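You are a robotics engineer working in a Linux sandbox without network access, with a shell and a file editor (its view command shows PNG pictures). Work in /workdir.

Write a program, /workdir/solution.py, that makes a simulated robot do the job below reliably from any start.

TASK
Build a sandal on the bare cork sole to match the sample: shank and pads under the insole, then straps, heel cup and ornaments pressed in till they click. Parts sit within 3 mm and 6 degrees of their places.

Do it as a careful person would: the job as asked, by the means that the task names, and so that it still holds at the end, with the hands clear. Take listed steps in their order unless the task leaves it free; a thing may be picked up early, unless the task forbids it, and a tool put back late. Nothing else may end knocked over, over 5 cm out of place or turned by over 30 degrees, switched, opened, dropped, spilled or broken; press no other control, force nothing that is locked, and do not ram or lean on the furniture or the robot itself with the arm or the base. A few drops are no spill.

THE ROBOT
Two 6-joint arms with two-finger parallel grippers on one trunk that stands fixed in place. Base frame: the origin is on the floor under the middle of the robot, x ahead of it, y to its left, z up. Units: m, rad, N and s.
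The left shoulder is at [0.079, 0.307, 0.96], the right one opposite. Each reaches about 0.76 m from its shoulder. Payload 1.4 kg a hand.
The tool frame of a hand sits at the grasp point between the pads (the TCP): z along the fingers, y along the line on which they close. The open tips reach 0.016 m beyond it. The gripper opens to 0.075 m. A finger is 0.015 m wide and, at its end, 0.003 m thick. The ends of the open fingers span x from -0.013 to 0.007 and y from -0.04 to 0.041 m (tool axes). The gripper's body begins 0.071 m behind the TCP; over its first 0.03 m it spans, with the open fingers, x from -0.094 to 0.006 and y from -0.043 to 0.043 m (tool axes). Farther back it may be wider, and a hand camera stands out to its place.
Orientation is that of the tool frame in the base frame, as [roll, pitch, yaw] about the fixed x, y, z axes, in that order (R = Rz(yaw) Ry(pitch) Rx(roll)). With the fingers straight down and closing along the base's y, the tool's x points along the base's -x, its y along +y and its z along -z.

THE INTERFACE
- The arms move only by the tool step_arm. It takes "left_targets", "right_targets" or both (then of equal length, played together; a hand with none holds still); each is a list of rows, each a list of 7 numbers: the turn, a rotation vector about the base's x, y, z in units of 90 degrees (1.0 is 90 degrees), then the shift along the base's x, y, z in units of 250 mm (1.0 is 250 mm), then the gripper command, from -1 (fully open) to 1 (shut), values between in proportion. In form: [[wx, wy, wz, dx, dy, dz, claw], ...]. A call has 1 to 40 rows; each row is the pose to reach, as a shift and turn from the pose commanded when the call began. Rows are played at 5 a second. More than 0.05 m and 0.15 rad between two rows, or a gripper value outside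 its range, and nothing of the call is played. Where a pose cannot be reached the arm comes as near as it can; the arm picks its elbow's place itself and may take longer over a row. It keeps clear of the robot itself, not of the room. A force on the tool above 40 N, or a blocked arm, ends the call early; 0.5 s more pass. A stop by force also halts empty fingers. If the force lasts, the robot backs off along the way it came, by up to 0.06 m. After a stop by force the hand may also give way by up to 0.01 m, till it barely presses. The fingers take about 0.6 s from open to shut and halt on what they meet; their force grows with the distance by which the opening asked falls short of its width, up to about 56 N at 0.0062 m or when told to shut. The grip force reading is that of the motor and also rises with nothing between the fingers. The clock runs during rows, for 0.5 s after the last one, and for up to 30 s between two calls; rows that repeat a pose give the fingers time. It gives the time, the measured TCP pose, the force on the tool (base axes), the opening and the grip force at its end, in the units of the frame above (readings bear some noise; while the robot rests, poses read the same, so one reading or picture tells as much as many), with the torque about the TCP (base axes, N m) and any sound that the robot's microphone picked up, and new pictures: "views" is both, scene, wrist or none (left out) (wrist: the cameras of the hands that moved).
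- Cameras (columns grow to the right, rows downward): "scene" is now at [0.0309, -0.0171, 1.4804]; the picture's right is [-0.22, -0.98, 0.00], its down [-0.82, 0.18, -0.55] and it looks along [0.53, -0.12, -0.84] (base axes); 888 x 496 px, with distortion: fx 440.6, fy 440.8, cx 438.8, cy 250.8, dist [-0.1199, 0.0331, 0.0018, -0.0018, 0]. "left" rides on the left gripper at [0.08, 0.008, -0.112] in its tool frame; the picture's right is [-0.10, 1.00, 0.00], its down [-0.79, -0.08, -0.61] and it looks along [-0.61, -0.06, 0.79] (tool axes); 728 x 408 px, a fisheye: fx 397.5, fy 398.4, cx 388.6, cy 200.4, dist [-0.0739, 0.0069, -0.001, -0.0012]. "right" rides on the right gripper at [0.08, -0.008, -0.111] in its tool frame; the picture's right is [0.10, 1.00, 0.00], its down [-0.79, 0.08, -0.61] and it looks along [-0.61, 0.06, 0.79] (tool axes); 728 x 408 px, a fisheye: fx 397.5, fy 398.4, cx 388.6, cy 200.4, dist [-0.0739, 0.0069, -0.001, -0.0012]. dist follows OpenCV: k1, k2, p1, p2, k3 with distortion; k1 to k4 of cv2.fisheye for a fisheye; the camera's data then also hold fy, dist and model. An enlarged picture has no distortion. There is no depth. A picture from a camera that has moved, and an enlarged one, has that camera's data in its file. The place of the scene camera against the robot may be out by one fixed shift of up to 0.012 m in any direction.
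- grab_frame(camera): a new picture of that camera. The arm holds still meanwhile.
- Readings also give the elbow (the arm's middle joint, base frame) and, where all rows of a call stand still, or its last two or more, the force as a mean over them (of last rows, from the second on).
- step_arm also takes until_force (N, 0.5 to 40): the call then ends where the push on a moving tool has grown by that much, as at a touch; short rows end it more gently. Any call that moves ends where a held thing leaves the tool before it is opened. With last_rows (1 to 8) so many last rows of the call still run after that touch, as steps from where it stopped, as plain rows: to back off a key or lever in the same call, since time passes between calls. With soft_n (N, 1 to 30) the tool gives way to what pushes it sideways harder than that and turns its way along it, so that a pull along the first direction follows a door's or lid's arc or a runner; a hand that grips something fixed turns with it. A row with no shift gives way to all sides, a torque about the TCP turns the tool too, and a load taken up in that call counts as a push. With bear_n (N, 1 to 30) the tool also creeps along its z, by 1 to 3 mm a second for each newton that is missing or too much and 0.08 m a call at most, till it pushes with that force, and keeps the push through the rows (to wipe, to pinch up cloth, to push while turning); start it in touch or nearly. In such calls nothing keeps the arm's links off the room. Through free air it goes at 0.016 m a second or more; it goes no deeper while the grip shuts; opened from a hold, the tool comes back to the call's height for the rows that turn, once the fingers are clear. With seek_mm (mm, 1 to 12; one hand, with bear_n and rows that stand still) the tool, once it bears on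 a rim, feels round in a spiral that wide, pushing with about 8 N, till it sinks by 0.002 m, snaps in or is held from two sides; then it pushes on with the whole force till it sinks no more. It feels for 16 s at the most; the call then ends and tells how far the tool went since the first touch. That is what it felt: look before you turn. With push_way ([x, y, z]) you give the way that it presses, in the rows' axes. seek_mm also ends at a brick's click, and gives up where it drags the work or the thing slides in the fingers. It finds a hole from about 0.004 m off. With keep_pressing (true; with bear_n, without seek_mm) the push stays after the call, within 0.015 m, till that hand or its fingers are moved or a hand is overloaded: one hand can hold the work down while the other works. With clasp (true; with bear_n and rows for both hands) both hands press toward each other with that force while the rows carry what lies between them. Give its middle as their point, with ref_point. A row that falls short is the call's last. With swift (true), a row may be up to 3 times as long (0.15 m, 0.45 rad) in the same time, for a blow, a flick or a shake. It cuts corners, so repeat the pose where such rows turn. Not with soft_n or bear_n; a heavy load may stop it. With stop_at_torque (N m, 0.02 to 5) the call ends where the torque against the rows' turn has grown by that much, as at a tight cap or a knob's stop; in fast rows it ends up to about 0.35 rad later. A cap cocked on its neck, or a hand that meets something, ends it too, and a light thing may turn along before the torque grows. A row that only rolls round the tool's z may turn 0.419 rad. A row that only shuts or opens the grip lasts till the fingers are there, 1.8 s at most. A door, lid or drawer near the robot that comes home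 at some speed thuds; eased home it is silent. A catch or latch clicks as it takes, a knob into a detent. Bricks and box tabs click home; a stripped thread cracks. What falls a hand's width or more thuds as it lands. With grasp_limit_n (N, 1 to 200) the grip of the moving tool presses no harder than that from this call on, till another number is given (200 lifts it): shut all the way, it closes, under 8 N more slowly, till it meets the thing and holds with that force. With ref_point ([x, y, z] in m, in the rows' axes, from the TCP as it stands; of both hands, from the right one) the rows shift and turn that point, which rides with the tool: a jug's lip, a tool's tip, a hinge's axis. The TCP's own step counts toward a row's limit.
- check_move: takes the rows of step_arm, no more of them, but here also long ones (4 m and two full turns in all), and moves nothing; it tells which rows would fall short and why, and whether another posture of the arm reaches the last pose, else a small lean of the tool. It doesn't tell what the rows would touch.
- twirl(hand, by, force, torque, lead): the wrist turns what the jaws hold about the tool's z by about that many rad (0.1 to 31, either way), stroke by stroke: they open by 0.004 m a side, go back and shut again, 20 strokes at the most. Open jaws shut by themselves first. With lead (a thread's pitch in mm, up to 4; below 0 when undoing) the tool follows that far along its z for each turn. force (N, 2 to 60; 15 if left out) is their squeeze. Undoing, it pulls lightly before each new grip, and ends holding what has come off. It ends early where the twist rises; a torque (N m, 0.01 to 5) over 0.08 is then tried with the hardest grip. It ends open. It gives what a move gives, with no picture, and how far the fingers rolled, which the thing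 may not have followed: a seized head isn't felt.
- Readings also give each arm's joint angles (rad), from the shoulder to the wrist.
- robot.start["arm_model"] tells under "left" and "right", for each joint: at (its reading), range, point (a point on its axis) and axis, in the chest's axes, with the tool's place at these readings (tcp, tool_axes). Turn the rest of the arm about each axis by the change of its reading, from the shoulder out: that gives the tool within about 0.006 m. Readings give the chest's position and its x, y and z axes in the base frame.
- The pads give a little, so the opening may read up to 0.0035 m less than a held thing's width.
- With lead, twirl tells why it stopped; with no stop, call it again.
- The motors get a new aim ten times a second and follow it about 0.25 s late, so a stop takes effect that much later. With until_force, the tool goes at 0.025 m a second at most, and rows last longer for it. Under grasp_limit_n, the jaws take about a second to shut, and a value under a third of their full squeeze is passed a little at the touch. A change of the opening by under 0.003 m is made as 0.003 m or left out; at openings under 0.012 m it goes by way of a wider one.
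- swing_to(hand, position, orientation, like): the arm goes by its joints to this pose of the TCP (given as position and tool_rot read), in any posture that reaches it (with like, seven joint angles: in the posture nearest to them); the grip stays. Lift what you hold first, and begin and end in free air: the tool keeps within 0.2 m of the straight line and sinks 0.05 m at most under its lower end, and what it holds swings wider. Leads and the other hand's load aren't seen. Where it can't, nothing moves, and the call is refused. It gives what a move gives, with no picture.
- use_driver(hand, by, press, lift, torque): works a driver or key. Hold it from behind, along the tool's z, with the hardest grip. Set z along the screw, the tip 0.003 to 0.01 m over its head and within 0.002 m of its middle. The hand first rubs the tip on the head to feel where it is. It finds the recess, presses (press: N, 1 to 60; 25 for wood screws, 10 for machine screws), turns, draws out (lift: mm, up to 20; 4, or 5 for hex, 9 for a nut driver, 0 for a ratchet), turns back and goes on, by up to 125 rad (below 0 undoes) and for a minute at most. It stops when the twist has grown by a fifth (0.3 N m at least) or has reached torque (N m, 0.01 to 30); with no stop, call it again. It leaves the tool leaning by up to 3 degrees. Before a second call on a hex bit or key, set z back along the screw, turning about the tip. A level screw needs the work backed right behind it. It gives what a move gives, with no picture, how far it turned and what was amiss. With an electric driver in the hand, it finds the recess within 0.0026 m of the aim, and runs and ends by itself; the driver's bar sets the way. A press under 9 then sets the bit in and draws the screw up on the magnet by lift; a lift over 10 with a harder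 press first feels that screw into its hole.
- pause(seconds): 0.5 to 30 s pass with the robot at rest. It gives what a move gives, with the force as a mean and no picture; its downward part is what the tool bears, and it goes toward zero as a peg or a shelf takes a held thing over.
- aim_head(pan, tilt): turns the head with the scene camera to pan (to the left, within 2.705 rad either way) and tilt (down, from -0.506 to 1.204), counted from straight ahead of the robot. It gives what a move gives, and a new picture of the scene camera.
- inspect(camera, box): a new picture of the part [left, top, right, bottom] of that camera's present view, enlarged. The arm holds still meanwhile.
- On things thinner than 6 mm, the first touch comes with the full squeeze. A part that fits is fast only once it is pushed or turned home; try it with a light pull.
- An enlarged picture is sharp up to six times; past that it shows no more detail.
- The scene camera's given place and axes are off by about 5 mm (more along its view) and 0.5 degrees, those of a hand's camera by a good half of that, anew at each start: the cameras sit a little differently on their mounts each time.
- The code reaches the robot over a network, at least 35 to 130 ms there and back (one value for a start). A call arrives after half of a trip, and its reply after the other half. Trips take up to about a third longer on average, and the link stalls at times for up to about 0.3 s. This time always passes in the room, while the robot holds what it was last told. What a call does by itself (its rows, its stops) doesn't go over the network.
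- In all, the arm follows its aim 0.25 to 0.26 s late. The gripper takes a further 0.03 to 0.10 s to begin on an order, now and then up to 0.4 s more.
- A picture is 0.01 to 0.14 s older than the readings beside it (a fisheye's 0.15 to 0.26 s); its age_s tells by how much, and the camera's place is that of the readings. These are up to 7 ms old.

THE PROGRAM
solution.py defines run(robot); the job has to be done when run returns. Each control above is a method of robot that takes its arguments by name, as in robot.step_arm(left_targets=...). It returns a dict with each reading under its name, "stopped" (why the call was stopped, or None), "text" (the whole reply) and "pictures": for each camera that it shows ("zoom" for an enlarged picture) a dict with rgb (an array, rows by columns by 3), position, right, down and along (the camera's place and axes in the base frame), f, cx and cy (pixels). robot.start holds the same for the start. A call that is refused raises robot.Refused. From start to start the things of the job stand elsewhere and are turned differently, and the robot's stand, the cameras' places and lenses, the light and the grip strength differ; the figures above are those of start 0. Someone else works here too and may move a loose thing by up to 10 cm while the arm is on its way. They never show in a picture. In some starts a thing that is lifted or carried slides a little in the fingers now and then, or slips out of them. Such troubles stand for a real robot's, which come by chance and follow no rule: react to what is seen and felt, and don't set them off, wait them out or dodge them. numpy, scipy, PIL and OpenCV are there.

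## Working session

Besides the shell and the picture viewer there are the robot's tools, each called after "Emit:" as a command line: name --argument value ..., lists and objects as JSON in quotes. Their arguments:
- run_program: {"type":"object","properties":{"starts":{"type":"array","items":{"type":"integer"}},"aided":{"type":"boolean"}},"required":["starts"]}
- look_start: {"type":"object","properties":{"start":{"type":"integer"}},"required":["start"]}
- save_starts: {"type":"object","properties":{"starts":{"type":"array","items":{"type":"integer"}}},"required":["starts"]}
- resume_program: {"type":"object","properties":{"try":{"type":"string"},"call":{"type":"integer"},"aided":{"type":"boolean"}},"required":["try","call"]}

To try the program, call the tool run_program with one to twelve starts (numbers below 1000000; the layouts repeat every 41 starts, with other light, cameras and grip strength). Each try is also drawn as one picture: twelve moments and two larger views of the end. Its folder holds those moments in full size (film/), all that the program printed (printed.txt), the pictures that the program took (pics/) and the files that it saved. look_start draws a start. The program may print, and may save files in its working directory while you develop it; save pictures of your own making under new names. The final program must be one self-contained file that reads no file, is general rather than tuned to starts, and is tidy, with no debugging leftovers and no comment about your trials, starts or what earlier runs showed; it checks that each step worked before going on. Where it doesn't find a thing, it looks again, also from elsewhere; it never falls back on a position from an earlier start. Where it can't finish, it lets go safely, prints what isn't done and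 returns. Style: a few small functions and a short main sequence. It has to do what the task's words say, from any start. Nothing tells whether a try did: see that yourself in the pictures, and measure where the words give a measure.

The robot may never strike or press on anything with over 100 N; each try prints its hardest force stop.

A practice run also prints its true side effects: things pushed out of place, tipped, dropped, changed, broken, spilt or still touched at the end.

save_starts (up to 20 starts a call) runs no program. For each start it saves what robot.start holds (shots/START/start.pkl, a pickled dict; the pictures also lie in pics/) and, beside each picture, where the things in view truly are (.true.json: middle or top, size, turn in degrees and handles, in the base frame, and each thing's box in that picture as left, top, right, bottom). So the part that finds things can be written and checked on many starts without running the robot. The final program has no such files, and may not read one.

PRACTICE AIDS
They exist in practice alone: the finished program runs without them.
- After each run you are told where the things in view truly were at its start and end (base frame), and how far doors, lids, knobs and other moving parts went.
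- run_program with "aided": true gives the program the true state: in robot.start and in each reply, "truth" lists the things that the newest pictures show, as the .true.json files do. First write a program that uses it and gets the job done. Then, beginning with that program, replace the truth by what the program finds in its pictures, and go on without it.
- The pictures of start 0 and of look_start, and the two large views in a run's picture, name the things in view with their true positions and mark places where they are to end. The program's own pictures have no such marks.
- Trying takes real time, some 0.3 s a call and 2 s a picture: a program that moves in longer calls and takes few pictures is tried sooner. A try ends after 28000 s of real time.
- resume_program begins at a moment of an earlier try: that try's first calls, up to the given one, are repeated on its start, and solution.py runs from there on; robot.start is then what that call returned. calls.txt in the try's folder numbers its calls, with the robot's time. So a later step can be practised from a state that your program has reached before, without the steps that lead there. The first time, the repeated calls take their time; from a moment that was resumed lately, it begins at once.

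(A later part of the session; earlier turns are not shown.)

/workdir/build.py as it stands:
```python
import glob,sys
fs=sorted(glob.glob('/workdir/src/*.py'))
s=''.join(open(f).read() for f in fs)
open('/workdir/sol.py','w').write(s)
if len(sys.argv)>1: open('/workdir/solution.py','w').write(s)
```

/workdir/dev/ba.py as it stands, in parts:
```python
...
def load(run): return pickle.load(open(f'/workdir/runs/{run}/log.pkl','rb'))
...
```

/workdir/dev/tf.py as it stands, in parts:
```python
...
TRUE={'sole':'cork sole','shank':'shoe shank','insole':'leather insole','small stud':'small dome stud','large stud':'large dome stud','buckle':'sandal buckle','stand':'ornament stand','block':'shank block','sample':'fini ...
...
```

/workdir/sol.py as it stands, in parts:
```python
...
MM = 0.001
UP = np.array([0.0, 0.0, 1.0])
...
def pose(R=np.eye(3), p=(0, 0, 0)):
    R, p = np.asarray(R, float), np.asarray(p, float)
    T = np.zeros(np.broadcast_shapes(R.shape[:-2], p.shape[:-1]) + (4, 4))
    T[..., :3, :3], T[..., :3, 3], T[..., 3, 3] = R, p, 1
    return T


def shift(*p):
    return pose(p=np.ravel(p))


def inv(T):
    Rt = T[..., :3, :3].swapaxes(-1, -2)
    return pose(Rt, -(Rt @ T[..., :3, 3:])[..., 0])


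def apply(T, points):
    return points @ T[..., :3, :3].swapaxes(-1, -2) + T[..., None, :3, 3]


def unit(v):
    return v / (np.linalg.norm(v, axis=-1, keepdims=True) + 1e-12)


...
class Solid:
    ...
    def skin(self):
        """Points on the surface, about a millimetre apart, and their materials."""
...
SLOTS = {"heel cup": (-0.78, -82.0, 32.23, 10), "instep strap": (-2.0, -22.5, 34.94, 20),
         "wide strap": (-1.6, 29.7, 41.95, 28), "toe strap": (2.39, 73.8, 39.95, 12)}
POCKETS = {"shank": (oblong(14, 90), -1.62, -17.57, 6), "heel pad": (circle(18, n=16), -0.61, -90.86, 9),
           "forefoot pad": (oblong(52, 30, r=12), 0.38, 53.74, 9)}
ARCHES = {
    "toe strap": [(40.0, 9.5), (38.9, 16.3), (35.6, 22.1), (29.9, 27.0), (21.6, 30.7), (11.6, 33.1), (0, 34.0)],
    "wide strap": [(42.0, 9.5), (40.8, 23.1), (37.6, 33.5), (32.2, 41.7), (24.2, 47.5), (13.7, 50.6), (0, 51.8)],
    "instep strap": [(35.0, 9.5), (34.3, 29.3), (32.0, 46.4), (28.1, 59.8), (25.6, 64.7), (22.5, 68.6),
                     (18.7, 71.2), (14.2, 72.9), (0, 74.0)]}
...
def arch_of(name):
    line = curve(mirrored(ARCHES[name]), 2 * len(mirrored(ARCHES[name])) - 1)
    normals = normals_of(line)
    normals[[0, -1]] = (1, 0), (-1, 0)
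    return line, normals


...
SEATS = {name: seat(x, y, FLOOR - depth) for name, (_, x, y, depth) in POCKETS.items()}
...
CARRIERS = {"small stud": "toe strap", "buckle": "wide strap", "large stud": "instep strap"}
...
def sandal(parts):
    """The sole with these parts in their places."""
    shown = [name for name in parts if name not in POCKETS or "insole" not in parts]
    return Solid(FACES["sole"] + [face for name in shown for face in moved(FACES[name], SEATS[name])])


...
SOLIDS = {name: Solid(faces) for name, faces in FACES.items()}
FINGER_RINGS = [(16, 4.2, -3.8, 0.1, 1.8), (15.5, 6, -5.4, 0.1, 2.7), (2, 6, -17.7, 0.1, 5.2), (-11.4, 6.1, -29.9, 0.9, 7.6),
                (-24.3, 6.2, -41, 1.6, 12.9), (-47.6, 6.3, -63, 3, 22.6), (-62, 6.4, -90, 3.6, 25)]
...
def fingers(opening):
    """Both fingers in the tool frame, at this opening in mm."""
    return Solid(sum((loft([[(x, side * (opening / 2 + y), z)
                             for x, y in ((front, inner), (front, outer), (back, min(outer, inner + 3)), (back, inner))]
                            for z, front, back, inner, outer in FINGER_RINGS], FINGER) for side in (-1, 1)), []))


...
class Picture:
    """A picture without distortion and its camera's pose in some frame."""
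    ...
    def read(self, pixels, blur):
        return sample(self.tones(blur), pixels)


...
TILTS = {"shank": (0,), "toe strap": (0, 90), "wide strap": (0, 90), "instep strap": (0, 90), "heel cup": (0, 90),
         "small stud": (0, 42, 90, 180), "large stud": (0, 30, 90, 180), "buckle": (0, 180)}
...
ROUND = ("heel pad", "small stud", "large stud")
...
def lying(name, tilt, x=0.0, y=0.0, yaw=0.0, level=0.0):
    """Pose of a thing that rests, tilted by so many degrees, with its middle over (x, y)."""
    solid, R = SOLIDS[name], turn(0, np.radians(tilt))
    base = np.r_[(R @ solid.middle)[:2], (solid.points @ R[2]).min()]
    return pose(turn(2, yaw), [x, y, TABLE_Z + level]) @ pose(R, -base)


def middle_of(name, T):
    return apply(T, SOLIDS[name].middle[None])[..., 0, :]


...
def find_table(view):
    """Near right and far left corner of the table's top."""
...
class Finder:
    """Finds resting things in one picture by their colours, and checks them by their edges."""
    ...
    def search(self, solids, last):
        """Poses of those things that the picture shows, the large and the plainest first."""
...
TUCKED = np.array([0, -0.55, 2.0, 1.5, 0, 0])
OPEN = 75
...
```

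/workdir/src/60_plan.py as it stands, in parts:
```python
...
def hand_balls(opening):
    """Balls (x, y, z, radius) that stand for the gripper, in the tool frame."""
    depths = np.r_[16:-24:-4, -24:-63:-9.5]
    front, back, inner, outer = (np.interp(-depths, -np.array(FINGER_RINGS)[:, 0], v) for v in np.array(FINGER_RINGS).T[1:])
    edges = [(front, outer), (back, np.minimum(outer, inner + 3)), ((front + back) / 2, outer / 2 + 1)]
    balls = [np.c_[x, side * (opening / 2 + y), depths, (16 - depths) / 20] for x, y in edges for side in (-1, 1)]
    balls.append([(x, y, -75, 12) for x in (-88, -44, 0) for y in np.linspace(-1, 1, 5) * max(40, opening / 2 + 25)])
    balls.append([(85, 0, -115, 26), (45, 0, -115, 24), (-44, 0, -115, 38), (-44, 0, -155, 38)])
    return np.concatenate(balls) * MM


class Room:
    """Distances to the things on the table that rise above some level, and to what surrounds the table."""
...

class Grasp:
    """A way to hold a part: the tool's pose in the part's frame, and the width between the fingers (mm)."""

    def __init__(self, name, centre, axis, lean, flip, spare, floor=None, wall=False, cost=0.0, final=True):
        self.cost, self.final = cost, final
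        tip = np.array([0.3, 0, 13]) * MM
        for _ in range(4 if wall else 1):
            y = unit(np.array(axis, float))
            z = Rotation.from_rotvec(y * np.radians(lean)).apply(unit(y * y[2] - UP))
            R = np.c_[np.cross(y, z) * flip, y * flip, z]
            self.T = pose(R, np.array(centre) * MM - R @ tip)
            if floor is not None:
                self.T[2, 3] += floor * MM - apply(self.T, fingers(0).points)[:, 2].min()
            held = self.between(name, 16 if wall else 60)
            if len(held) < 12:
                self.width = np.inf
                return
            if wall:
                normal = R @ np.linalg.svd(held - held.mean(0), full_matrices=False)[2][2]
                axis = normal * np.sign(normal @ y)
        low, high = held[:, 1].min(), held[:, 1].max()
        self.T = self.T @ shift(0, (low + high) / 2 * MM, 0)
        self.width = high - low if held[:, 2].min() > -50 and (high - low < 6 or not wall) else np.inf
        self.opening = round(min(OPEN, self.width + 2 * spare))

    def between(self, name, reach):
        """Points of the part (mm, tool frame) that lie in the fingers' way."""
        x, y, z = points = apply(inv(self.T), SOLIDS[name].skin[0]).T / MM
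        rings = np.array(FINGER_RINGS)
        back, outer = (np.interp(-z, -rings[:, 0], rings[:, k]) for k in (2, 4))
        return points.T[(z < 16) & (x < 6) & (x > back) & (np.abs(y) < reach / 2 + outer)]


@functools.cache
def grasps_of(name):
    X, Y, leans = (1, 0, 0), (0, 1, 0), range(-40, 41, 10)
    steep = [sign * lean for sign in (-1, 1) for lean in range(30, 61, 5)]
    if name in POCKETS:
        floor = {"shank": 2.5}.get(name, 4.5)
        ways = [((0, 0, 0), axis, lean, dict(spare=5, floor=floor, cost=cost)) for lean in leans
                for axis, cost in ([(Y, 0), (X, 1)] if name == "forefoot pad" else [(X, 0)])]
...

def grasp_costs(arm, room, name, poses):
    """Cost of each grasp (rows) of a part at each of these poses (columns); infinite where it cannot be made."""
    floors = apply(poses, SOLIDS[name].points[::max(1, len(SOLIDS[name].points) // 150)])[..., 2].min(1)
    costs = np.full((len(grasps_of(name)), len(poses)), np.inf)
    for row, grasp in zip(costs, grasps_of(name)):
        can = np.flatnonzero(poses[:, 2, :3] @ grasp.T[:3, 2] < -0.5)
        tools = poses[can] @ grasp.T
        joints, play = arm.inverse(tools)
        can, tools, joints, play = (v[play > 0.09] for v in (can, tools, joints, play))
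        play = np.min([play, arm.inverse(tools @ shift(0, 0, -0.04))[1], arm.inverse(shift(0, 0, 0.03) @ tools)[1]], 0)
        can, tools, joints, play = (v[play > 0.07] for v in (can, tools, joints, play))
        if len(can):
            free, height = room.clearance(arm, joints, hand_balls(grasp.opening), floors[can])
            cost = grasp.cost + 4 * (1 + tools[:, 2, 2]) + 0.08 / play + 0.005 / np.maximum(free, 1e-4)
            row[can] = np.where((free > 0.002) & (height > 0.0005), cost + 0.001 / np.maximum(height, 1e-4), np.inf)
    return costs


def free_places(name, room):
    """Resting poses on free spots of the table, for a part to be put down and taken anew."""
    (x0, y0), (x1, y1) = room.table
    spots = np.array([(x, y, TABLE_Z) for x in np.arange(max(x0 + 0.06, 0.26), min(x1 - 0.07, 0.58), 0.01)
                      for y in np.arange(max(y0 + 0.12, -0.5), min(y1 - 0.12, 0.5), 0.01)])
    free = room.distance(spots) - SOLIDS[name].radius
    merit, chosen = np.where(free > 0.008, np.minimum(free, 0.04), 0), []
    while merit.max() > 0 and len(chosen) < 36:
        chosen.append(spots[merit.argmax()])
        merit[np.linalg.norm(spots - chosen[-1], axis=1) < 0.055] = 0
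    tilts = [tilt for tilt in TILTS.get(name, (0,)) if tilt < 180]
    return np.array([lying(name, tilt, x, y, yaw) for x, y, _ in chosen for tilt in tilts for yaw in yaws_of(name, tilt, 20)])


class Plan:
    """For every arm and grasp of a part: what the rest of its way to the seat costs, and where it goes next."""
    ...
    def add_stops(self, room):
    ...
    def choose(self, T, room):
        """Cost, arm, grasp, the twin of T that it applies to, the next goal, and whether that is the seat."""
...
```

View /workdir/start0/pics/000_scene.png

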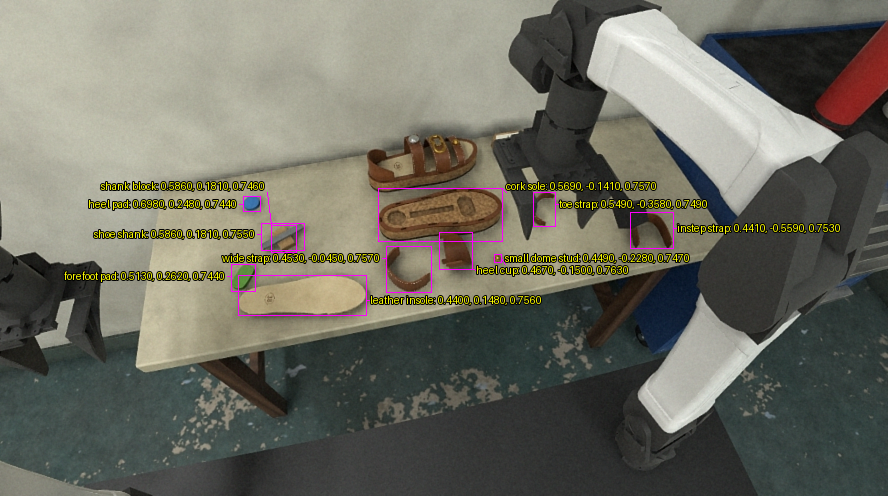

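```bash
cd /workdir && python3 - <<'E'
import json,glob
for s in (0,1,5):
    d={}
    for f in glob.glob(f'shots/{s}/pics/*.true.json'):
        j=json.load(open(f))
        for t in (j if isinstance(j,list) else j.get('things',j)): d[t['name']]=t
    print(s)
    for n,t in d.items(): print('  ',{k:v for k,v in t.items() if k!='box'})
E
```

```text
0
   {'name': 'cork sole', 'centre': [0.569, -0.141, 0.757], 'size': [0.098, 0.254, 0.034], 'yaw': -180.0, 'tilt': 0, 'foot_top_z': [0.74, 0.774]}
   {'name': 'shoe shank', 'centre': [0.586, 0.181, 0.755], 'size': [0.014, 0.09, 0.006], 'yaw': -157.0, 'tilt': 0, 'foot_top_z': [0.752, 0.758]}
   {'name': 'heel pad', 'centre': [0.698, 0.248, 0.744], 'size': [0.036, 0.036, 0.009], 'yaw': 167.0, 'tilt': 0, 'foot_top_z': [0.74, 0.749]}
   {'name': 'forefoot pad', 'centre': [0.513, 0.262, 0.744], 'size': [0.052, 0.03, 0.009], 'yaw': -31.0, 'tilt': 0, 'foot_top_z': [0.74, 0.749]}
   {'name': 'leather insole', 'centre': [0.44, 0.148, 0.756], 'size': [0.079, 0.235, 0.004], 'yaw': 174.0, 'tilt': 0, 'foot_top_z': [0.754, 0.758]}
   {'name': 'heel cup', 'centre': [0.467, -0.15, 0.763], 'size': [0.068, 0.047, 0.057], 'yaw': 0.0, 'tilt': 90, 'foot_top_z': [0.74, 0.787]}
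   {'name': 'toe strap', 'centre': [0.549, -0.358, 0.749], 'size': [0.083, 0.018, 0.036], 'yaw': 146.0, 'tilt': 90, 'foot_top_z': [0.74, 0.758]}
   {'name': 'wide strap', 'centre': [0.453, -0.045, 0.757], 'size': [0.087, 0.034, 0.053], 'yaw': -147.0, 'tilt': 90, 'foot_top_z': [0.74, 0.774]}
   {'name': 'instep strap', 'centre': [0.441, -0.559, 0.753], 'size': [0.073, 0.026, 0.076], 'yaw': 77.0, 'tilt': 90, 'foot_top_z': [0.74, 0.766]}
   {'name': 'small dome stud', 'centre': [0.449, -0.228, 0.747], 'size': [0.014, 0.014, 0.014], 'yaw': 29.0, 'tilt': 0, 'foot_top_z': [0.74, 0.754]}
   {'name': 'sandal buckle', 'centre': [0.673, -0.518, 0.762], 'size': [0.056, 0.029, 0.009], 'yaw': 172.0, 'tilt': 0, 'foot_top_z': [0.758, 0.767]}
   {'name': 'large dome stud', 'centre': [0.617, -0.432, 0.747], 'size': [0.022, 0.022, 0.014], 'yaw': -72.0, 'tilt': 0, 'foot_top_z': [0.74, 0.754]}
   {'name': 'shank block', 'centre': [0.586, 0.181, 0.746], 'size': [0.03, 0.05, 0.012], 'yaw': -67.0, 'tilt': 0, 'foot_top_z': [0.74, 0.752]}
1
   {'name': 'cork sole', 'centre': [0.469, -0.041, 0.757], 'size': [0.098, 0.254, 0.034], 'yaw': -180.0, 'tilt': 0, 'foot_top_z': [0.74, 0.774]}
   {'name': 'shoe shank', 'centre': [0.551, 0.269, 0.755], 'size': [0.014, 0.09, 0.006], 'yaw': 153.0, 'tilt': 0, 'foot_top_z': [0.752, 0.758]}
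   {'name': 'heel pad', 'centre': [0.648, 0.252, 0.744], 'size': [0.036, 0.036, 0.009], 'yaw': 70.0, 'tilt': 0, 'foot_top_z': [0.74, 0.749]}
   {'name': 'forefoot pad', 'centre': [0.463, 0.159, 0.744], 'size': [0.052, 0.03, 0.009], 'yaw': -9.0, 'tilt': 0, 'foot_top_z': [0.74, 0.749]}
   {'name': 'leather insole', 'centre': [0.344, 0.203, 0.756], 'size': [0.079, 0.235, 0.004], 'yaw': 174.0, 'tilt': 0, 'foot_top_z': [0.754, 0.758]}
   {'name': 'heel cup', 'centre': [0.467, -0.251, 0.763], 'size': [0.068, 0.047, 0.057], 'yaw': 175.0, 'tilt': 90, 'foot_top_z': [0.74, 0.787]}
   {'name': 'toe strap', 'centre': [0.341, -0.083, 0.749], 'size': [0.083, 0.018, 0.036], 'yaw': 13.0, 'tilt': 90, 'foot_top_z': [0.74, 0.758]}
   {'name': 'wide strap', 'centre': [0.309, -0.253, 0.757], 'size': [0.087, 0.034, 0.053], 'yaw': -78.0, 'tilt': 90, 'foot_top_z': [0.74, 0.774]}
   {'name': 'instep strap', 'centre': [0.621, -0.466, 0.753], 'size': [0.073, 0.026, 0.076], 'yaw': -133.0, 'tilt': 90, 'foot_top_z': [0.74, 0.766]}
   {'name': 'small dome stud', 'centre': [0.367, -0.228, 0.747], 'size': [0.014, 0.014, 0.014], 'yaw': -10.0, 'tilt': 0, 'foot_top_z': [0.74, 0.754]}
   {'name': 'sandal buckle', 'centre': [0.601, -0.367, 0.762], 'size': [0.056, 0.029, 0.009], 'yaw': 178.0, 'tilt': 0, 'foot_top_z': [0.758, 0.767]}
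   {'name': 'large dome stud', 'centre': [0.514, -0.439, 0.747], 'size': [0.022, 0.022, 0.014], 'yaw': -109.0, 'tilt': 0, 'foot_top_z': [0.74, 0.754]}
   {'name': 'insole rest', 'centre': [0.344, 0.204, 0.747], 'size': [0.22, 0.03, 0.014], 'yaw': -96.0, 'tilt': 0, 'foot_top_z': [0.74, 0.754]}
   {'name': 'vacuum flask', 'centre': [0.4, -0.82, 1.086], 'size': [0.076, 0.076, 0.253], 'yaw': 0.0, 'tilt': 0, 'foot_top_z': [0.96, 1.213]}
   {'name': 'ornament stand', 'centre': [0.564, -0.366, 0.749], 'size': [0.05, 0.15, 0.018], 'yaw': -92.0, 'tilt': 0, 'foot_top_z': [0.74, 0.758]}
   {'name': 'shank block', 'centre': [0.551, 0.269, 0.746], 'size': [0.03, 0.05, 0.012], 'yaw': -117.0, 'tilt': 0, 'foot_top_z': [0.74, 0.752]}
5
   {'name': 'cork sole', 'centre': [0.469, -0.091, 0.757], 'size': [0.098, 0.254, 0.034], 'yaw': -180.0, 'tilt': 0, 'foot_top_z': [0.74, 0.774]}
   {'name': 'shoe shank', 'centre': [0.462, 0.169, 0.755], 'size': [0.014, 0.09, 0.006], 'yaw': -174.0, 'tilt': 0, 'foot_top_z': [0.752, 0.758]}
   {'name': 'heel pad', 'centre': [0.553, 0.22, 0.744], 'size': [0.036, 0.036, 0.009], 'yaw': -76.0, 'tilt': 0, 'foot_top_z': [0.74, 0.749]}
   {'name': 'forefoot pad', 'centre': [0.371, 0.332, 0.744], 'size': [0.052, 0.03, 0.009], 'yaw': 178.0, 'tilt': 0, 'foot_top_z': [0.74, 0.749]}
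   {'name': 'leather insole', 'centre': [0.36, 0.187, 0.756], 'size': [0.079, 0.235, 0.004], 'yaw': 175.0, 'tilt': 0, 'foot_top_z': [0.754, 0.758]}
   {'name': 'heel cup', 'centre': [0.56, -0.279, 0.763], 'size': [0.068, 0.047, 0.057], 'yaw': 119.0, 'tilt': 90, 'foot_top_z': [0.74, 0.787]}
   {'name': 'toe strap', 'centre': [0.368, -0.093, 0.749], 'size': [0.083, 0.018, 0.036], 'yaw': -60.0, 'tilt': 90, 'foot_top_z': [0.74, 0.758]}
   {'name': 'wide strap', 'centre': [0.494, -0.562, 0.757], 'size': [0.087, 0.034, 0.053], 'yaw': 99.0, 'tilt': 90, 'foot_top_z': [0.74, 0.774]}
   {'name': 'instep strap', 'centre': [0.416, -0.358, 0.753], 'size': [0.073, 0.026, 0.076], 'yaw': 154.0, 'tilt': 90, 'foot_top_z': [0.74, 0.766]}
   {'name': 'small dome stud', 'centre': [0.334, -0.505, 0.747], 'size': [0.014, 0.014, 0.014], 'yaw': -56.0, 'tilt': 0, 'foot_top_z': [0.74, 0.754]}
   {'name': 'sandal buckle', 'centre': [0.633, -0.394, 0.762], 'size': [0.056, 0.029, 0.009], 'yaw': 179.0, 'tilt': 0, 'foot_top_z': [0.758, 0.767]}
   {'name': 'large dome stud', 'centre': [0.323, -0.469, 0.747], 'size': [0.022, 0.022, 0.014], 'yaw': -7.0, 'tilt': 0, 'foot_top_z': [0.74, 0.754]}
   {'name': 'insole rest', 'centre': [0.361, 0.188, 0.747], 'size': [0.22, 0.03, 0.014], 'yaw': -95.0, 'tilt': 0, 'foot_top_z': [0.74, 0.754]}
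   {'name': 'shank block', 'centre': [0.462, 0.169, 0.746], 'size': [0.03, 0.05, 0.012], 'yaw': -84.0, 'tilt': 0, 'foot_top_z': [0.74, 0.752]}
   {'name': 'finished sandal', 'centre': [0.606, 0.017, 0.795], 'size': [0.098, 0.254, 0.109], 'yaw': -178.0, 'tilt': 0, 'foot_top_z': [0.74, 0.849]}
   {'name': 'ornament stand', 'centre': [0.595, -0.394, 0.749], 'size': [0.05, 0.15, 0.018], 'yaw': -91.0, 'tilt': 0, 'foot_top_z': [0.74, 0.758]}
```

```bash
cd /workdir && python3 build.py && cat > dev/lay0.py <<'E'
from tf import *
out={}
for r in (0,1,2,3,4,5,6,8,9):
    d,T,tr=pickle.load(open(f'/workdir/v/top_{r}.pkl','rb')); v=Picture(d,T)
    tab=find_table(v); P=Finder(v,tab).search(SOLIDS,{}); out[r]=(tab,P,tr)
    s=[]
    for n,T in P.items():
        k=[x for kk,x in tr.items() if kk.startswith(TRUE.get(n,n)) or (n=='sign' and 'sign' in kk)]
        if not k: continue
        tilt=np.degrees(np.arccos(T[2,2])); yaw=np.degrees(np.arctan2(T[1,0],T[0,0]))
        s.append(f"{n[:6]} {tilt:.0f}/{k[0]['tilt']} {(yaw-k[0]['yaw']+180)%360-180:.0f}")
    print(r,' | '.join(s))
pickle.dump(out,open('/workdir/v/found.pkl','wb'))
E
cd dev && python3 lay0.py
```

```text
0 sole 1/0 -0 | insole 1/0 -0 | forefo 1/0 180 | shank 0/0 -180 | heel p 0/0 -164 | buckle 0/0 180 | stand 1/0 -180 | wide s 90/90 1 | instep 90/90 0 | toe st 90/90 0 | heel c 90/90 -0 | small  0/0 -29 | large  0/0 72
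1 sole 0/0 0 | forefo 0/0 179 | insole 1/0 0 | shank 0/0 -0 | buckle 0/0 180 | heel p 0/0 -68 | stand 0/0 -179 | sign 1/0 89 | heel c 90/90 0 | toe st 90/90 -0 | wide s 90/90 0 | instep 90/90 1 | small  0/0 11 | large  0/0 110
2 sole 0/0 -0 | sample 0/0 -0 | insole 1/0 0 | forefo 1/0 0 | shank 0/0 -180 | buckle 0/0 -1 | heel p 0/0 -146 | stand 1/0 -180 | sign 1/0 89 | instep 90/90 -0 | wide s 90/90 -1 | toe st 90/90 -1 | heel c 90/90 -0 | small  0/0 153 | large  0/0 27
3 sole 0/0 -0 | sample 0/0 -0 | insole 1/0 0 | shank 0/0 180 | buckle 0/0 179 | forefo 0/0 -0 | heel p 0/0 156 | stand 1/0 180 | sign 1/0 90 | heel c 90/90 -0 | wide s 90/90 0 | instep 90/90 -0 | toe st 90/90 -0 | small  0/0 101 | large  0/0 137
4 sole 1/0 0 | sample 0/0 1 | insole 1/0 -0 | buckle 0/0 178 | forefo 0/0 3 | shank 0/0 -180 | heel p 0/0 -155 | stand 1/0 -180 | instep 90/90 0 | toe st 89/90 1 | heel c 89/90 -1 | wide s 89/90 -0 | small  0/0 81 | large  0/0 -87
5 sole 0/0 -0 | sample 0/0 -1 | insole 1/0 0 | shank 0/0 -180 | forefo 0/0 0 | heel p 0/0 74 | buckle 0/0 180 | stand 1/0 -180 | sign 1/0 89 | instep 90/90 -0 | wide s 90/90 0 | heel c 91/90 0 | toe st 90/90 -0 | small  0/0 55 | large  0/0 6
6 sole 0/0 -0 | forefo 0/0 2 | insole 0/0 0 | buckle 0/0 179 | heel p 0/0 -177 | shank 0/0 -179 | stand 1/0 -179 | instep 91/90 1 | toe st 90/90 0 | wide s 90/90 1 | heel c 91/90 1 | small  0/0 -81 | large  0/0 156
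8 sole 0/0 -1 | insole 1/0 -0 | forefo 0/0 -1 | heel p 0/0 41 | shank 0/0 180 | buckle 0/0 179 | stand 2/0 -180 | sign 1/0 89 | instep 90/90 -1 | toe st 90/90 0 | wide s 0/0 180 | heel c 90/90 -0 | small  0/0 82 | large  0/0 -28
9 sole 0/0 -0 | sample 0/0 -0 | insole 2/0 -0 | shank 0/0 0 | forefo 0/0 -179 | heel p 0/0 -116 | buckle 0/0 0 | stand 1/0 180 | sign 1/0 89 | toe st 90/90 0 | wide s 90/90 0 | instep 90/90 -0 | heel c 90/90 1 | small  0/0 -114 | large  0/0 -3
```

```bash
cd /workdir/dev && cat > lay.py <<'E'
from tf import *
import glob
NAMES={**{n:n for n in SOLIDS},**TRUE,'rest':'insole rest','sign':'sample sign'}
def poses_from(tr):
    P={}
    for n,k in NAMES.items():
        k=[x for kk,x in tr.items() if kk.startswith(k)]
        if not k: continue
        t=k[0]; yaw=np.radians(t['yaw']+{'stand':180,'sign':90,'block':90,'rest':90}.get(n,0))
        if t['size'][0]<t['size'][1] and n=='rest': yaw-=np.pi/2
        if t['size'][0]>t['size'][1] and n=='block': yaw-=np.pi/2
        P[n]=lying(n,t['tilt'],*t['centre'][:2],yaw,t['foot_top_z'][0]-.74)
    return P
def layout(s):
    tr={}
    for f in glob.glob(f'/workdir/shots/{s}/pics/*.true.json'):
        j=json.load(open(f))
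        for t in (j if isinstance(j,list) else j.get('things',j)): tr[t['name']]=t
    return poses_from(tr)
if __name__=='__main__':
    F=pickle.load(open('/workdir/v/found.pkl','rb'))
    for s in range(30):
        P=layout(s); m=np.array([middle_of(n,T) for n,T in P.items()])
        print(s,[n for n in SOLIDS if n not in P],m.min(0)[:2],m.max(0)[:2],P['sole'][:2,3] if 'sole' in P else None,F[s][0].ravel() if s in F else '')
E
python3 lay.py
```

```text
0 ['stand', 'rest', 'sign', 'sample'] [ 0.44  -0.559] [0.698 0.262] [ 0.569 -0.141] [ 0.384 -0.732  0.804  0.468]
1 ['sign', 'sample'] [ 0.309 -0.466] [0.648 0.269] [ 0.469 -0.041] [ 0.272 -0.628  0.692  0.572]
2 ['sign'] [ 0.315 -0.44 ] [0.617 0.319] [ 0.478 -0.024] [ 0.268 -0.596  0.688  0.604]
3 ['sign'] [ 0.33  -0.273] [0.651 0.484] [0.476 0.166] [ 0.268 -0.46   0.688  0.74 ]
4 ['block', 'sign'] [ 0.342 -0.28 ] [0.647 0.394] [0.468 0.121] [ 0.28  -0.484  0.7    0.716]
5 ['sign'] [ 0.323 -0.562] [0.633 0.332] [ 0.469 -0.091] [ 0.276 -0.692  0.696  0.508]
6 ['block', 'rest', 'sign', 'sample'] [ 0.317 -0.221] [0.559 0.585] [0.48  0.275] [ 0.276 -0.332  0.696  0.868]
7 ['sample'] [ 0.304 -0.422] [0.64  0.379] [0.476 0.107] 
8 ['sample'] [ 0.236 -0.476] [0.54  0.226] [ 0.364 -0.126] [ 0.18  -0.688  0.6    0.512]
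9 ['stand'] [ 0.402 -0.371] [0.69  0.304] [0.533 0.033] [ 0.316 -0.584  0.736  0.616]
10 ['sign'] [ 0.283 -0.574] [0.574 0.327] [ 0.362 -0.074] 
11 ['stand', 'sign'] [ 0.343 -0.544] [0.626 0.232] [ 0.469 -0.091] 
12 ['small stud', 'buckle'] [ 0.34  -0.515] [0.64  0.349] [ 0.417 -0.076] 
13 ['rest'] [ 0.237 -0.325] [0.59  0.468] [0.45 0.01] 
14 ['stand'] [ 0.264 -0.396] [0.59  0.374] [0.384 0.025] 
15 ['rest'] [ 0.229 -0.386] [0.54  0.401] [0.385 0.047] 
16 ['sign', 'sample'] [ 0.194 -0.393] [0.496 0.426] [0.35  0.057] 
17 ['stand'] [ 0.179 -0.341] [0.543 0.43 ] [0.381 0.194] 
18 ['stand'] [ 0.235 -0.377] [0.54  0.341] [0.372 0.012] 
19 ['sign'] [ 0.253 -0.361] [0.59 0.42] [0.398 0.105] 
20 ['sign'] [ 0.383 -0.38 ] [0.675 0.507] [0.543 0.009] 
21 ['sign'] [ 0.25 -0.41] [0.509 0.409] [0.383 0.057] 
22 ['sample'] [ 0.32 -0.46] [0.64  0.343] [ 0.476 -0.041] 
23 ['sample'] [ 0.281 -0.416] [0.59  0.267] [ 0.419 -0.086] 
24 ['sample'] [ 0.332 -0.479] [0.64  0.302] [ 0.467 -0.037] 
25 ['stand', 'sign'] [ 0.272 -0.447] [0.596 0.282] [ 0.396 -0.022] 
26 ['sign'] [ 0.269 -0.334] [0.569 0.464] [0.427 0.106] 
27 ['stand', 'block', 'sign', 'sample'] [ 0.411 -0.316] [0.73  0.442] [0.515 0.22 ] 
28 ['block'] [ 0.294 -0.378] [0.59  0.452] [0.425 0.084] 
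29 ['block', 'sign', 'sample'] [ 0.353 -0.339] [0.664 0.399] [0.51  0.039] 
```

```bash
cd /workdir && python3 - <<'E'
s=open('src/60_plan.py').read()
a=s.index('class Grasp:'); b=s.index('def grasp_costs')
new='''class Grasp:
    """A way to hold a part: the tool's pose in the part's frame, and the width between the fingers (mm)."""

    def __init__(self, name, flip, centre, axis, lean, ahead=-UP, spare=5, floor=None, wall=False, cost=0.0, final=True):
        self.cost, self.final, self.width = cost, final, np.inf
        for _ in range(4 if wall else 1):
            y = unit(np.array(axis, float))
            z = Rotation.from_rotvec(y * np.radians(lean)).apply(unit(ahead - y * (y @ ahead)))
            R = np.c_[np.cross(y, z) * flip, y * flip, z]
            self.T = pose(R, (np.array(centre) - 13 * z) * MM)
            if floor is not None:
                self.T[2, 3] += floor * MM - apply(self.T, fingers(0).points)[:, 2].min()
            held = self.between(name, 20 if wall else 60)
            if len(held) < 12:
                return
            if wall:
                normal = R @ np.linalg.svd(held - held.mean(0), full_matrices=False)[2][2]
                axis = normal * np.sign(normal @ y)
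        low, high = held[:, 1].min(), held[:, 1].max()
        self.T = self.T @ shift(0, (low + high) / 2 * MM, 0)
        if held[:, 2].min() > -50 and (high - low < 6 or not wall):
            self.width, self.opening = high - low, round(min(OPEN, high - low + 2 * spare))

    def between(self, name, reach):
        """Points of the part (mm, tool frame) that lie in the fingers' way."""
        x, y, z = points = apply(inv(self.T), SOLIDS[name].skin[0]).T / MM
        rings = np.array(FINGER_RINGS)
        back, outer = (np.interp(-z, -rings[:, 0], rings[:, k]) for k in (2, 4))
        return points.T[(z < 16) & (x < 6) & (x > back) & (np.abs(y) < reach / 2 + outer)]


def pinches(name):
    """Ways to take a strap by its wall, from either edge."""
    (line, normals), edge = arch_of(name), SLOTS[name][3] / 2 + 3
    steep = [(0, z, slant) for z in (7, 11, 16, 24, 32) for slant in (45, 50, 54) if z < 0.5 * line[:, 1].max()]
    upright = [(i, line[i, 1], slant) for i in np.linspace(1, len(line) // 2, 5).astype(int) for slant in (-30, -15, 0, 15, 30)]
    for (i, z, slant), side in itertools.product(steep + upright, (1, -1)):
        yield dict(centre=(line[i, 0], side * (edge - (6.5 if slant > 30 else 9)), z), axis=(normals[i, 0], 0, normals[i, 1]),
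                   lean=side * slant, ahead=np.array([0, -side, 0]), spare=4, wall=True, final=False)


@functools.cache
def grasps_of(name):
    X, Y, centre = (1, 0, 0), (0, 1, 0), (0, 0, 0)
    if name == "insole":
        ways = [dict(centre=(-2, -18, 0), axis=(1, 0.03, 0), spare=6, floor=1)]
    elif name == "forefoot pad":
        ways = [dict(centre=centre, axis=Y, floor=4.5), dict(centre=centre, axis=X, floor=4.5, cost=1)]
    elif name in ARCHES:
        ways = [dict(centre=(0, 0, ARCHES[name][-1][1] - 5), axis=Y, spare=4)]
    elif name == "heel cup":
        ways = [dict(centre=(0, 34, 26), axis=X)]
    else:
        ways = [dict(centre=centre, axis=Y if name == "buckle" else X, floor={"shank": 2.5, "buckle": 3.5, "heel pad": 4.5}.get(name, 6))]
    ways = [dict(way, lean=lean) for way in ways for lean in range(-40, 41, 10)]
    if name in ARCHES:
        ways += pinches(name)
    elif name == "heel cup":
        ways += [dict(centre=(0, 35, 24), axis=X, lean=lean, final=lean > -55) for lean in (-45, -50, -60, -75, -90, -105, -120)]
    elif name in ROUND and name in CARRIERS:
        ways += [dict(centre=(0, 0, 8), axis=X, lean=lean, final=False, cost=0.5) for lean in range(-180, 180, 15)]
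    grasps = [Grasp(name, flip, **way) for way in ways for flip in (1, -1)]
    return [grasp for grasp in grasps if grasp.width < OPEN - 4]


'''
open('src/60_plan.py','w').write(s[:a]+new+s[b:])
E
python3 build.py; cat > dev/tg.py <<'E'
from tf import *
for n in SEATS:
    t=time.time(); G=grasps_of(n); print(n,len(G),round(time.time()-t,2),'final',sum(g.final for g in G))
    if n in ARCHES or n=='heel cup': print('   ',[(round(float(g.width),1),int(np.degrees(np.arccos(-g.T[2,2]))),int(np.degrees(np.arccos(abs(g.T[1,2])))),int(np.sign(g.T[2,0])),int((g.T@[0,0,.013,1])[2]*1e3)) for g in G if n=='heel cup' or (not g.final and g.T[1,2]<0 and g.T[2,2]<-.55)])
E
cd dev; python3 tg.py
```

```text
shank 18 0.03 final 18
heel pad 18 0.01 final 18
forefoot pad 36 0.02 final 36
insole 18 0.05 final 18
toe strap 76 0.39 final 18
    [(5.7, 45, 45, 1, 6)]
wide strap 116 0.65 final 18
    [(3.8, 45, 45, 1, 6), (4.2, 40, 50, 1, 6), (4.3, 36, 54, 1, 6), (4.1, 45, 45, 1, 10), (4.2, 40, 50, 1, 10), (4.8, 36, 54, 1, 10), (4.4, 45, 45, 1, 15), (4.6, 41, 50, 1, 15), (4.6, 37, 54, 1, 15), (5.2, 47, 45, 1, 23), (5.6, 43, 50, 1, 23), (5.7, 40, 54, 1, 23)]
instep strap 122 0.66 final 18
    [(3.4, 45, 45, 1, 7), (3.4, 40, 50, 1, 6), (3.4, 36, 54, 1, 6), (3.4, 45, 45, 1, 10), (3.4, 40, 50, 1, 10), (3.4, 36, 54, 1, 11), (3.4, 45, 45, 1, 15), (3.6, 40, 50, 1, 15), (3.7, 36, 54, 1, 15), (3.7, 45, 45, 1, 23), (3.7, 40, 50, 1, 23), (3.8, 36, 54, 1, 23), (3.5, 45, 45, 1, 31), (3.8, 40, 50, 1, 31), (3.9, 36, 54, 1, 31)]
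heel cup 32 0.04 final 22
    [(66.8, 40, 50, -1, 26), (67.1, 40, 50, 1, 26), (66.6, 30, 60, -1, 26), (67.1, 30, 60, 1, 26), (66.4, 20, 70, -1, 25), (67.1, 20, 70, 1, 25), (66.2, 10, 80, -1, 26), (67.1, 10, 80, 1, 26), (65.9, 0, 90, 0, 26), (66.8, 0, 90, 0, 26), (65.9, 10, 80, 1, 26), (66.6, 10, 80, -1, 26), (65.9, 20, 70, 1, 25), (66.4, 20, 70, -1, 25), (65.9, 30, 60, 1, 26), (66.2, 30, 60, -1, 26), (65.7, 40, 50, 1, 26), (65.9, 40, 50, -1, 26), (67.1, 45, 45, -1, 24), (67.1, 45, 45, 1, 24), (67.1, 49, 40, -1, 24), (67.1, 49, 40, 1, 24), (67.1, 59, 30, -1, 24), (67.1, 59, 30, 1, 24), (67.1, 74, 15, -1, 24), (67.1, 74, 15, 1, 24), (67.1, 89, 0, -1, 24), (67.5, 89, 0, 1, 24), (67.1, 104, 15, -1, 24), (67.5, 104, 15, 1, 24), (67.1, 119, 29, -1, 24), (67.5, 119, 29, 1, 24)]
small stud 66 0.04 final 18
buckle 18 0.08 final 18
large stud 66 0.04 final 18
```

```bash
cd /workdir && python3 - <<'E'
s=open('src/60_plan.py').read()
s=s.replace("for z in (7, 11, 16, 24, 32) for slant in (45, 50, 54)","for z in (9, 12, 17, 24, 32) for slant in (47, 51, 55)")
s=s.replace("(edge - (6.5 if slant > 30 else 9))","(edge - (edge / 2.2 if slant > 30 else 9))")
s=s.replace("(high - low < 6 or not wall)","(high - low < 6.5 or not wall)")
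open('src/60_plan.py','w').write(s)
E
python3 build.py; cd dev; python3 tg.py | grep -A1 "toe\|wide"
cat > tp.py <<'E'
from lay import *
class A(Arm):
    def __init__(s,side): super().__init__(side); s.joints=TUCKED.copy()
ARMS=[A('left'),A('right')]
ORDER=['shank','heel pad','forefoot pad','insole','toe strap','wide strap','instep strap','heel cup','small stud','buckle','large stud']
def full(s):
    P=layout(s); m=np.array([middle_of(n,T) for n,T in P.items()]); far=max(m[:,0].max()+.055,.6); y=(m[:,1].min()+m[:,1].max())/2
    if 'sample' not in P: P['sample']=shift(.135,.1,0)@P['sole']; far=max(far,P['sample'][0,3]+.07)
    return np.array([[far-.42,y-.6],[far,y+.6]]),P
def desc(a,g,T): 
    z=(T@g.T)[:3,2]; return f"{a.side[0]}{np.degrees(np.arccos(-z[2])):.0f}"
if __name__=='__main__':
  for s in map(int,sys.argv[1:]):
    tab,P=full(s); built=(); out=[]; t=time.time()
    for n in ORDER:
        if n in P:
            things=lambda:[(sandal(built) if k=='sole' else SOLIDS[k],T) for k,T in P.items() if k!=n]
            room=Room(tab,things()); seat=P['sole']@SEATS[n]
            plan=Plan(ARMS,n,seat,room); txt=''
            c=plan.choose(P[n],room)
            if c[0]>12: plan.add_stops(room)
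            T=P[n]
            for k in range(5):
                c,a,g,Tt,goal,done=plan.choose(T,room)
                if not np.isfinite(c): txt+=' FAIL'+('(seat)' if not plan.seated.any() else ''); break
                txt+=(f' {c:.0f}:' if k==0 else ',')+desc(a,g,Tt)+'>'+desc(a,g,goal)[1:]; T=goal
                if done: break
            out.append(n[:6]+txt); del P[n]
        built+=(n,)
    print(s,round(time.time()-t),'s',' | '.join(out),flush=True)
E
python3 tp.py 0 1 2
```

```text
toe strap 91 0.3 final 18
    [(5.1, 44, 47, 1, 8), (5.6, 41, 51, 1, 8), (5.7, 46, 47, 1, 11), (5.9, 44, 51, 1, 11)]
wide strap 116 0.51 final 18
    [(4.2, 43, 47, 1, 8), (4.4, 39, 51, 1, 8), (4.9, 35, 55, 1, 8), (4.2, 43, 47, 1, 11), (4.8, 39, 51, 1, 11), (4.9, 35, 55, 1, 11), (4.6, 44, 47, 1, 16), (5.1, 40, 51, 1, 16), (5.8, 37, 55, 1, 16), (5.7, 46, 47, 1, 23), (5.8, 43, 51, 1, 23)]
0 14 s shank FAIL(seat) | heel p FAIL(seat) | forefo FAIL(seat) | insole FAIL(seat) | toe st FAIL | wide s 12:l51>40,r20>20 | instep 19:r2>2,r47>43,r30>30 | heel c FAIL(seat) | small  5:r20>20 | buckle FAIL | large  6:r30>30
1 9 s shank FAIL(seat) | heel p FAIL(seat) | forefo FAIL(seat) | insole FAIL(seat) | toe st FAIL | wide s 17:r0>0,r51>40,r10>10 | instep 12:r47>43,r20>20 | heel c 18:r0>0,r45>45,l10>10 | small  4:r10>10 | buckle 7:r20>20 | large  5:r30>30
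2 11 s shank FAIL(seat) | heel p FAIL(seat) | forefo FAIL(seat) | insole FAIL(seat) | toe st FAIL | wide s 11:r51>40,r10>10 | instep 18:r1>1,l47>44,l20>20 | heel c 12:r45>45,l10>10 | small  4:r20>20 | buckle 6:r10>10 | large  5:r30>30
```

```bash
cd /workdir && python3 - <<'E'
s=open('src/60_plan.py').read()
s=s.replace("for lean in range(-40, 41, 10)]","for lean in range(-50, 51, 10)]")
s=s.replace("for lean in (-45, -50, -60,","for lean in (-45, -60,")
s=s.replace("tilts = [tilt for tilt in TILTS.get(name, (0,)) if tilt < 180]","tilts = (6, 90) if name in ARCHES else (0, 90) if name == \"heel cup\" else (0,)")
s=s.replace("(85, 0, -115, 26), (45, 0, -115, 24)","(85, 0, -115, 23), (45, 0, -115, 24)")
open('src/60_plan.py','w').write(s)
s=open('dev/tp.py').read()
s=s.replace("plan=Plan(ARMS,n,seat,room)","plan=Plan(ARMS,n,shift(0,0,.012 if n in POCKETS or n=='insole' else .003)@seat,Room(tab,things(),.775))")
open('dev/tp.py','w').write(s)
E
python3 build.py; cd dev; (python3 tp.py 0 1 2 3 4 5 6 7 8 9 10 11 12 13 14 > /tmp/a.txt & python3 tp.py 15 16 17 18 19 20 21 22 23 24 25 26 27 28 29 > /tmp/b.txt; wait); cat /tmp/a.txt /tmp/b.txt
```

```text
0 17 s shank 17:l40>40,r40>40 | heel p 5:l40>40 | forefo 11:l20>20,r30>30 | insole 7:r40>40 | toe st 18:r15>15,r47>39,r21>20 | wide s 11:l47>38,r21>20 | instep 18:r2>2,r47>37,r31>30 | heel c FAIL(seat) | small  4:r20>20 | buckle 10:r50>50 | large  5:r30>30
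1 13 s shank 7:l40>40 | heel p 4:l30>30 | forefo 4:l30>30 | insole 5:l20>20 | toe st 11:r47>39,r12>10 | wide s 17:r0>0,r47>38,r12>10 | instep 11:r47>37,r21>20 | heel c 15:r0>0,r50>40 | small  3:r10>10 | buckle 5:r20>20 | large  4:r20>20
2 14 s shank 7:l40>40 | heel p 2:l0>0 | forefo 4:l30>30 | insole 5:l20>20 | toe st 11:r47>39,r12>10 | wide s 11:r47>38,r12>10 | instep 18:r1>1,l47>38,l21>20 | heel c 11:r50>40,l10>10 | small  3:r20>20 | buckle 5:r10>10 | large  4:r20>20
3 14 s shank 7:l40>40 | heel p 2:l0>0 | forefo 6:l40>40 | insole 5:l0>0 | toe st 12:l47>39,l12>10 | wide s 11:l47>38,l12>10 | instep 11:r47>37,l12>10 | heel c 11:r50>40,l0>0 | small  5:r30>30 | buckle 10:r50>50 | large  3:l10>10
4 15 s shank 3:l0>0 | heel p 3:l20>20 | forefo 2:l10>10 | insole 5:l0>0 | toe st 18:r1>1,l47>39,l12>10 | wide s 11:r47>38,l12>10 | instep 19:r30>30,r47>38,l12>10 | heel c 11:r50>40,l10>10 | small  4:l20>20 | buckle 8:r30>30 | large  6:l40>40
5 14 s shank 7:l40>40 | heel p 3:l0>0 | forefo 9:l40>40 | insole 5:r30>30 | toe st 11:r47>39,r12>10 | wide s 17:r15>15,r47>37,r12>10 | instep 11:r30>55,r12>10 | heel c 18:r15>15,r40>50,r20>20 | small  3:r10>10 | buckle 7:r30>30 | large  4:r10>10
6 14 s shank 3:l0>0 | heel p 2:l0>0 | forefo 2:l10>10 | insole 4:l0>0 | toe st 11:r47>39,l12>10 | wide s 11:l47>37,l12>10 | instep 11:l47>37,l12>10 | heel c 17:l15>15,l40>50,l0>0 | small  7:l40>40 | buckle 5:l10>10 | large  4:l20>20
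7 14 s shank FAIL | heel p FAIL | forefo 2:l10>10 | insole 5:l0>0 | toe st 18:l1>1,l47>39,l12>10 | wide s 11:r47>41,l12>10 | instep 11:r47>38,l12>10 | heel c 17:r0>0,r45>45,l0>0 | small  4:l20>20 | buckle 6:r30>30 | large  6:l40>40
8 11 s shank 7:l40>40 | heel p 2:r0>0 | forefo 8:l50>50 | insole 7:l30>30 | toe st 18:r0>0,l47>39,r6>0 | wide s 3:r10>10 | instep 11:r30>55,r6>0 | heel c 15:r0>0,r50>40 | small  3:r0>0 | buckle 5:r20>20 | large  3:r10>10
9 14 s shank 7:l40>40 | heel p 5:l40>40 | forefo 4:l30>30 | insole 6:l30>30 | toe st 19:l1>1,r47>39,r21>20 | wide s 13:r51>38,r31>30 | instep 18:r0>0,l47>38,l31>30 | heel c 11:l50>40,l10>10 | small  4:r20>20 | buckle 6:r30>30 | large  6:l40>40
10 15 s shank 7:l40>40 | heel p 4:l30>30 | forefo 3:l20>20 | insole 5:l10>10 | toe st 17:r1>1,r47>39,r6>0 | wide s 17:r1>1,r47>38,r6>0 | instep 17:r1>1,r47>37,r12>10 | heel c 9:r50>40 | small  3:r0>0 | buckle 5:r10>10 | large  3:r0>0
11 17 s shank 8:l40>40 | heel p 2:l0>0 | forefo 7:l40>40 | insole 6:l30>30 | toe st 17:r1>1,r47>39,r12>10 | wide s 18:r15>15,l47>38,r12>10 | instep 17:r0>0,l47>38,r12>10 | heel c 8:r50>40 | small  3:r0>0 | buckle 6:r30>30 | large  5:r30>30
12 15 s shank FAIL | heel p 5:l40>40 | forefo 2:l0>0 | insole 5:l20>20 | toe st 11:l51>39,l6>0 | wide s 11:r47>37,r12>10 | instep 11:r47>37,r12>10 | heel c 17:r15>15,r40>50,r0>0 | large  3:r10>10
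13 17 s shank 7:l40>40 | heel p 2:l0>0 | forefo 3:l20>20 | insole 5:l0>0 | toe st 18:r15>15,l47>39,r12>10 | wide s 11:l47>37,r12>10 | instep 11:r47>37,l12>10 | heel c 11:r40>50,l10>10 | small  4:r0>0 | buckle 5:r20>20 | large  4:l20>20
14 16 s shank FAIL | heel p 2:l0>0 | forefo 2:l10>10 | insole 4:l0>0 | toe st 18:r1>1,r47>39,r6>0 | wide s 17:r1>1,r47>38,r12>10 | instep 11:r30>55,r12>10 | heel c 11:r45>45,l10>10 | small  3:r10>10 | buckle 5:r10>10 | large  4:r20>20
15 19 s shank 7:l40>40 | heel p 2:l0>0 | forefo 2:l10>10 | insole 5:l0>0 | toe st 17:r0>0,r47>39,r12>10 | wide s 17:r1>1,r47>37,r12>10 | instep 17:l0>0,l47>37,l12>10 | heel c 9:r50>40 | small  4:r10>10 | buckle 5:r10>10 | large  4:r20>20
16 13 s shank FAIL | heel p FAIL | forefo 2:l0>0 | insole 5:l0>0 | toe st 17:l1>1,l47>39,l6>0 | wide s 17:r1>1,r47>38,r12>10 | instep 19:r30>30,l30>55,l6>0 | heel c 10:r50>40 | small  3:r10>10 | buckle 5:r10>10 | large  4:r10>10
17 15 s shank 8:l40>40 | heel p FAIL | forefo 7:l30>30 | insole 5:l0>0 | toe st 12:r47>42,l6>0 | wide s 17:r1>1,l47>38,l6>0 | instep 18:l15>15,l47>38,l12>10 | heel c 20:r30>30,l50>40,l0>0 | small  4:l0>0 | buckle 7:r40>40 | large  3:l10>10
18 16 s shank 7:l40>40 | heel p 2:l0>0 | forefo 2:l10>10 | insole FAIL | toe st 17:r1>1,r47>39,r6>0 | wide s 17:r1>1,r47>38,r6>0 | instep 17:r15>15,l47>38,l12>10 | heel c 17:r0>0,l50>40,l10>10 | small  3:r10>10 | buckle 6:r20>20 | large  3:r10>10
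19 15 s shank 7:l40>40 | heel p 2:l0>0 | forefo 8:l40>40 | insole 4:l0>0 | toe st 17:l1>1,l47>39,l12>10 | wide s 17:r1>1,r47>38,l6>0 | instep 10:r47>37,l6>0 | heel c 11:l50>40,l0>0 | small  3:l0>0 | buckle 7:r30>30 | large  4:l20>20
20 14 s shank 9:l40>40 | heel p 4:l30>30 | forefo 5:l30>30 | insole 6:l30>30 | toe st 18:r1>1,r47>39,r21>20 | wide s 12:r47>38,r31>30 | instep 13:r47>37,l31>30 | heel c 14:r50>40,l30>30 | small  4:r20>20 | buckle 6:r30>30 | large  5:l30>30
21 16 s shank 7:l40>40 | heel p 2:l0>0 | forefo 2:l10>10 | insole 5:l0>0 | toe st 11:r47>41,r12>10 | wide s 17:r1>1,l47>38,l12>10 | instep 11:r30>55,l6>0 | heel c 17:r0>0,l50>40,l10>10 | small  3:r10>10 | buckle 5:r20>20 | large  4:r20>20
22 12 s shank 7:l40>40 | heel p 6:l40>40 | forefo 5:l30>30 | insole 5:l30>30 | toe st 18:r15>15,r47>39,r12>10 | wide s 11:l47>37,r12>10 | instep 11:r47>37,r21>20 | heel c 15:r0>0,r50>40 | small  3:r10>10 | buckle 5:r20>20 | large  4:r20>20
23 14 s shank 7:l40>40 | heel p FAIL | forefo 5:l30>30 | insole 5:l20>20 | toe st 17:r1>1,r47>39,r6>0 | wide s 11:r47>37,r12>10 | instep 11:r47>37,r12>10 | heel c 11:l50>40,l10>10 | small  3:r0>0 | buckle 5:r20>20 | large  3:r10>10
24 13 s shank 7:l40>40 | heel p 3:l20>20 | forefo FAIL | insole 5:l20>20 | toe st 11:r47>39,r12>10 | wide s 12:r47>37,r12>10 | instep 11:r47>37,r21>20 | heel c 19:r30>30,r40>50,l10>10 | small  4:r10>10 | buckle 5:r20>20 | large  4:r20>20
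25 14 s shank 7:l40>40 | heel p 3:l10>10 | forefo 3:l10>10 | insole 5:l10>10 | toe st 17:r1>1,r47>39,r6>0 | wide s 2:r0>0 | instep 11:r47>37,r12>10 | heel c 10:r50>40 | small  3:r0>0 | buckle 5:r20>20 | large  4:r10>10
26 18 s shank 7:l40>40 | heel p 2:l0>0 | forefo 2:l10>10 | insole 5:l0>0 | toe st 11:l47>41,l12>10 | wide s 17:r0>0,l47>38,l12>10 | instep 10:l47>38,l12>10 | heel c 11:r45>45,l10>10 | small  3:l10>10 | buckle 6:r30>30 | large  3:l10>10
27 15 s shank FAIL | heel p FAIL | forefo FAIL | insole 5:l20>20 | toe st 18:l1>1,l47>39,l12>10 | wide s 18:r1>1,l47>37,l12>10 | instep 11:r47>37,l6>0 | heel c 12:r50>40,l20>20 | small  8:r50>50 | buckle FAIL | large  5:l30>30
28 16 s shank 2:l0>0 | heel p 2:l0>0 | forefo 2:l10>10 | insole 5:l0>0 | toe st 17:l1>1,l47>39,l12>10 | wide s 11:r47>38,l12>10 | instep 17:r2>2,l47>37,l12>10 | heel c 15:r0>0,r50>40 | small  3:r10>10 | buckle 6:r20>20 | large  5:r30>30
29 15 s shank 3:l20>20 | heel p 3:l30>30 | forefo 4:l30>30 | insole 5:l20>20 | toe st 11:r47>39,r21>20 | wide s 19:r15>15,l47>37,l31>30 | instep 12:r30>55,l21>20 | heel c 11:r45>45,l10>10 | small  4:r20>20 | buckle 7:r40>40 | large  4:l20>20
```

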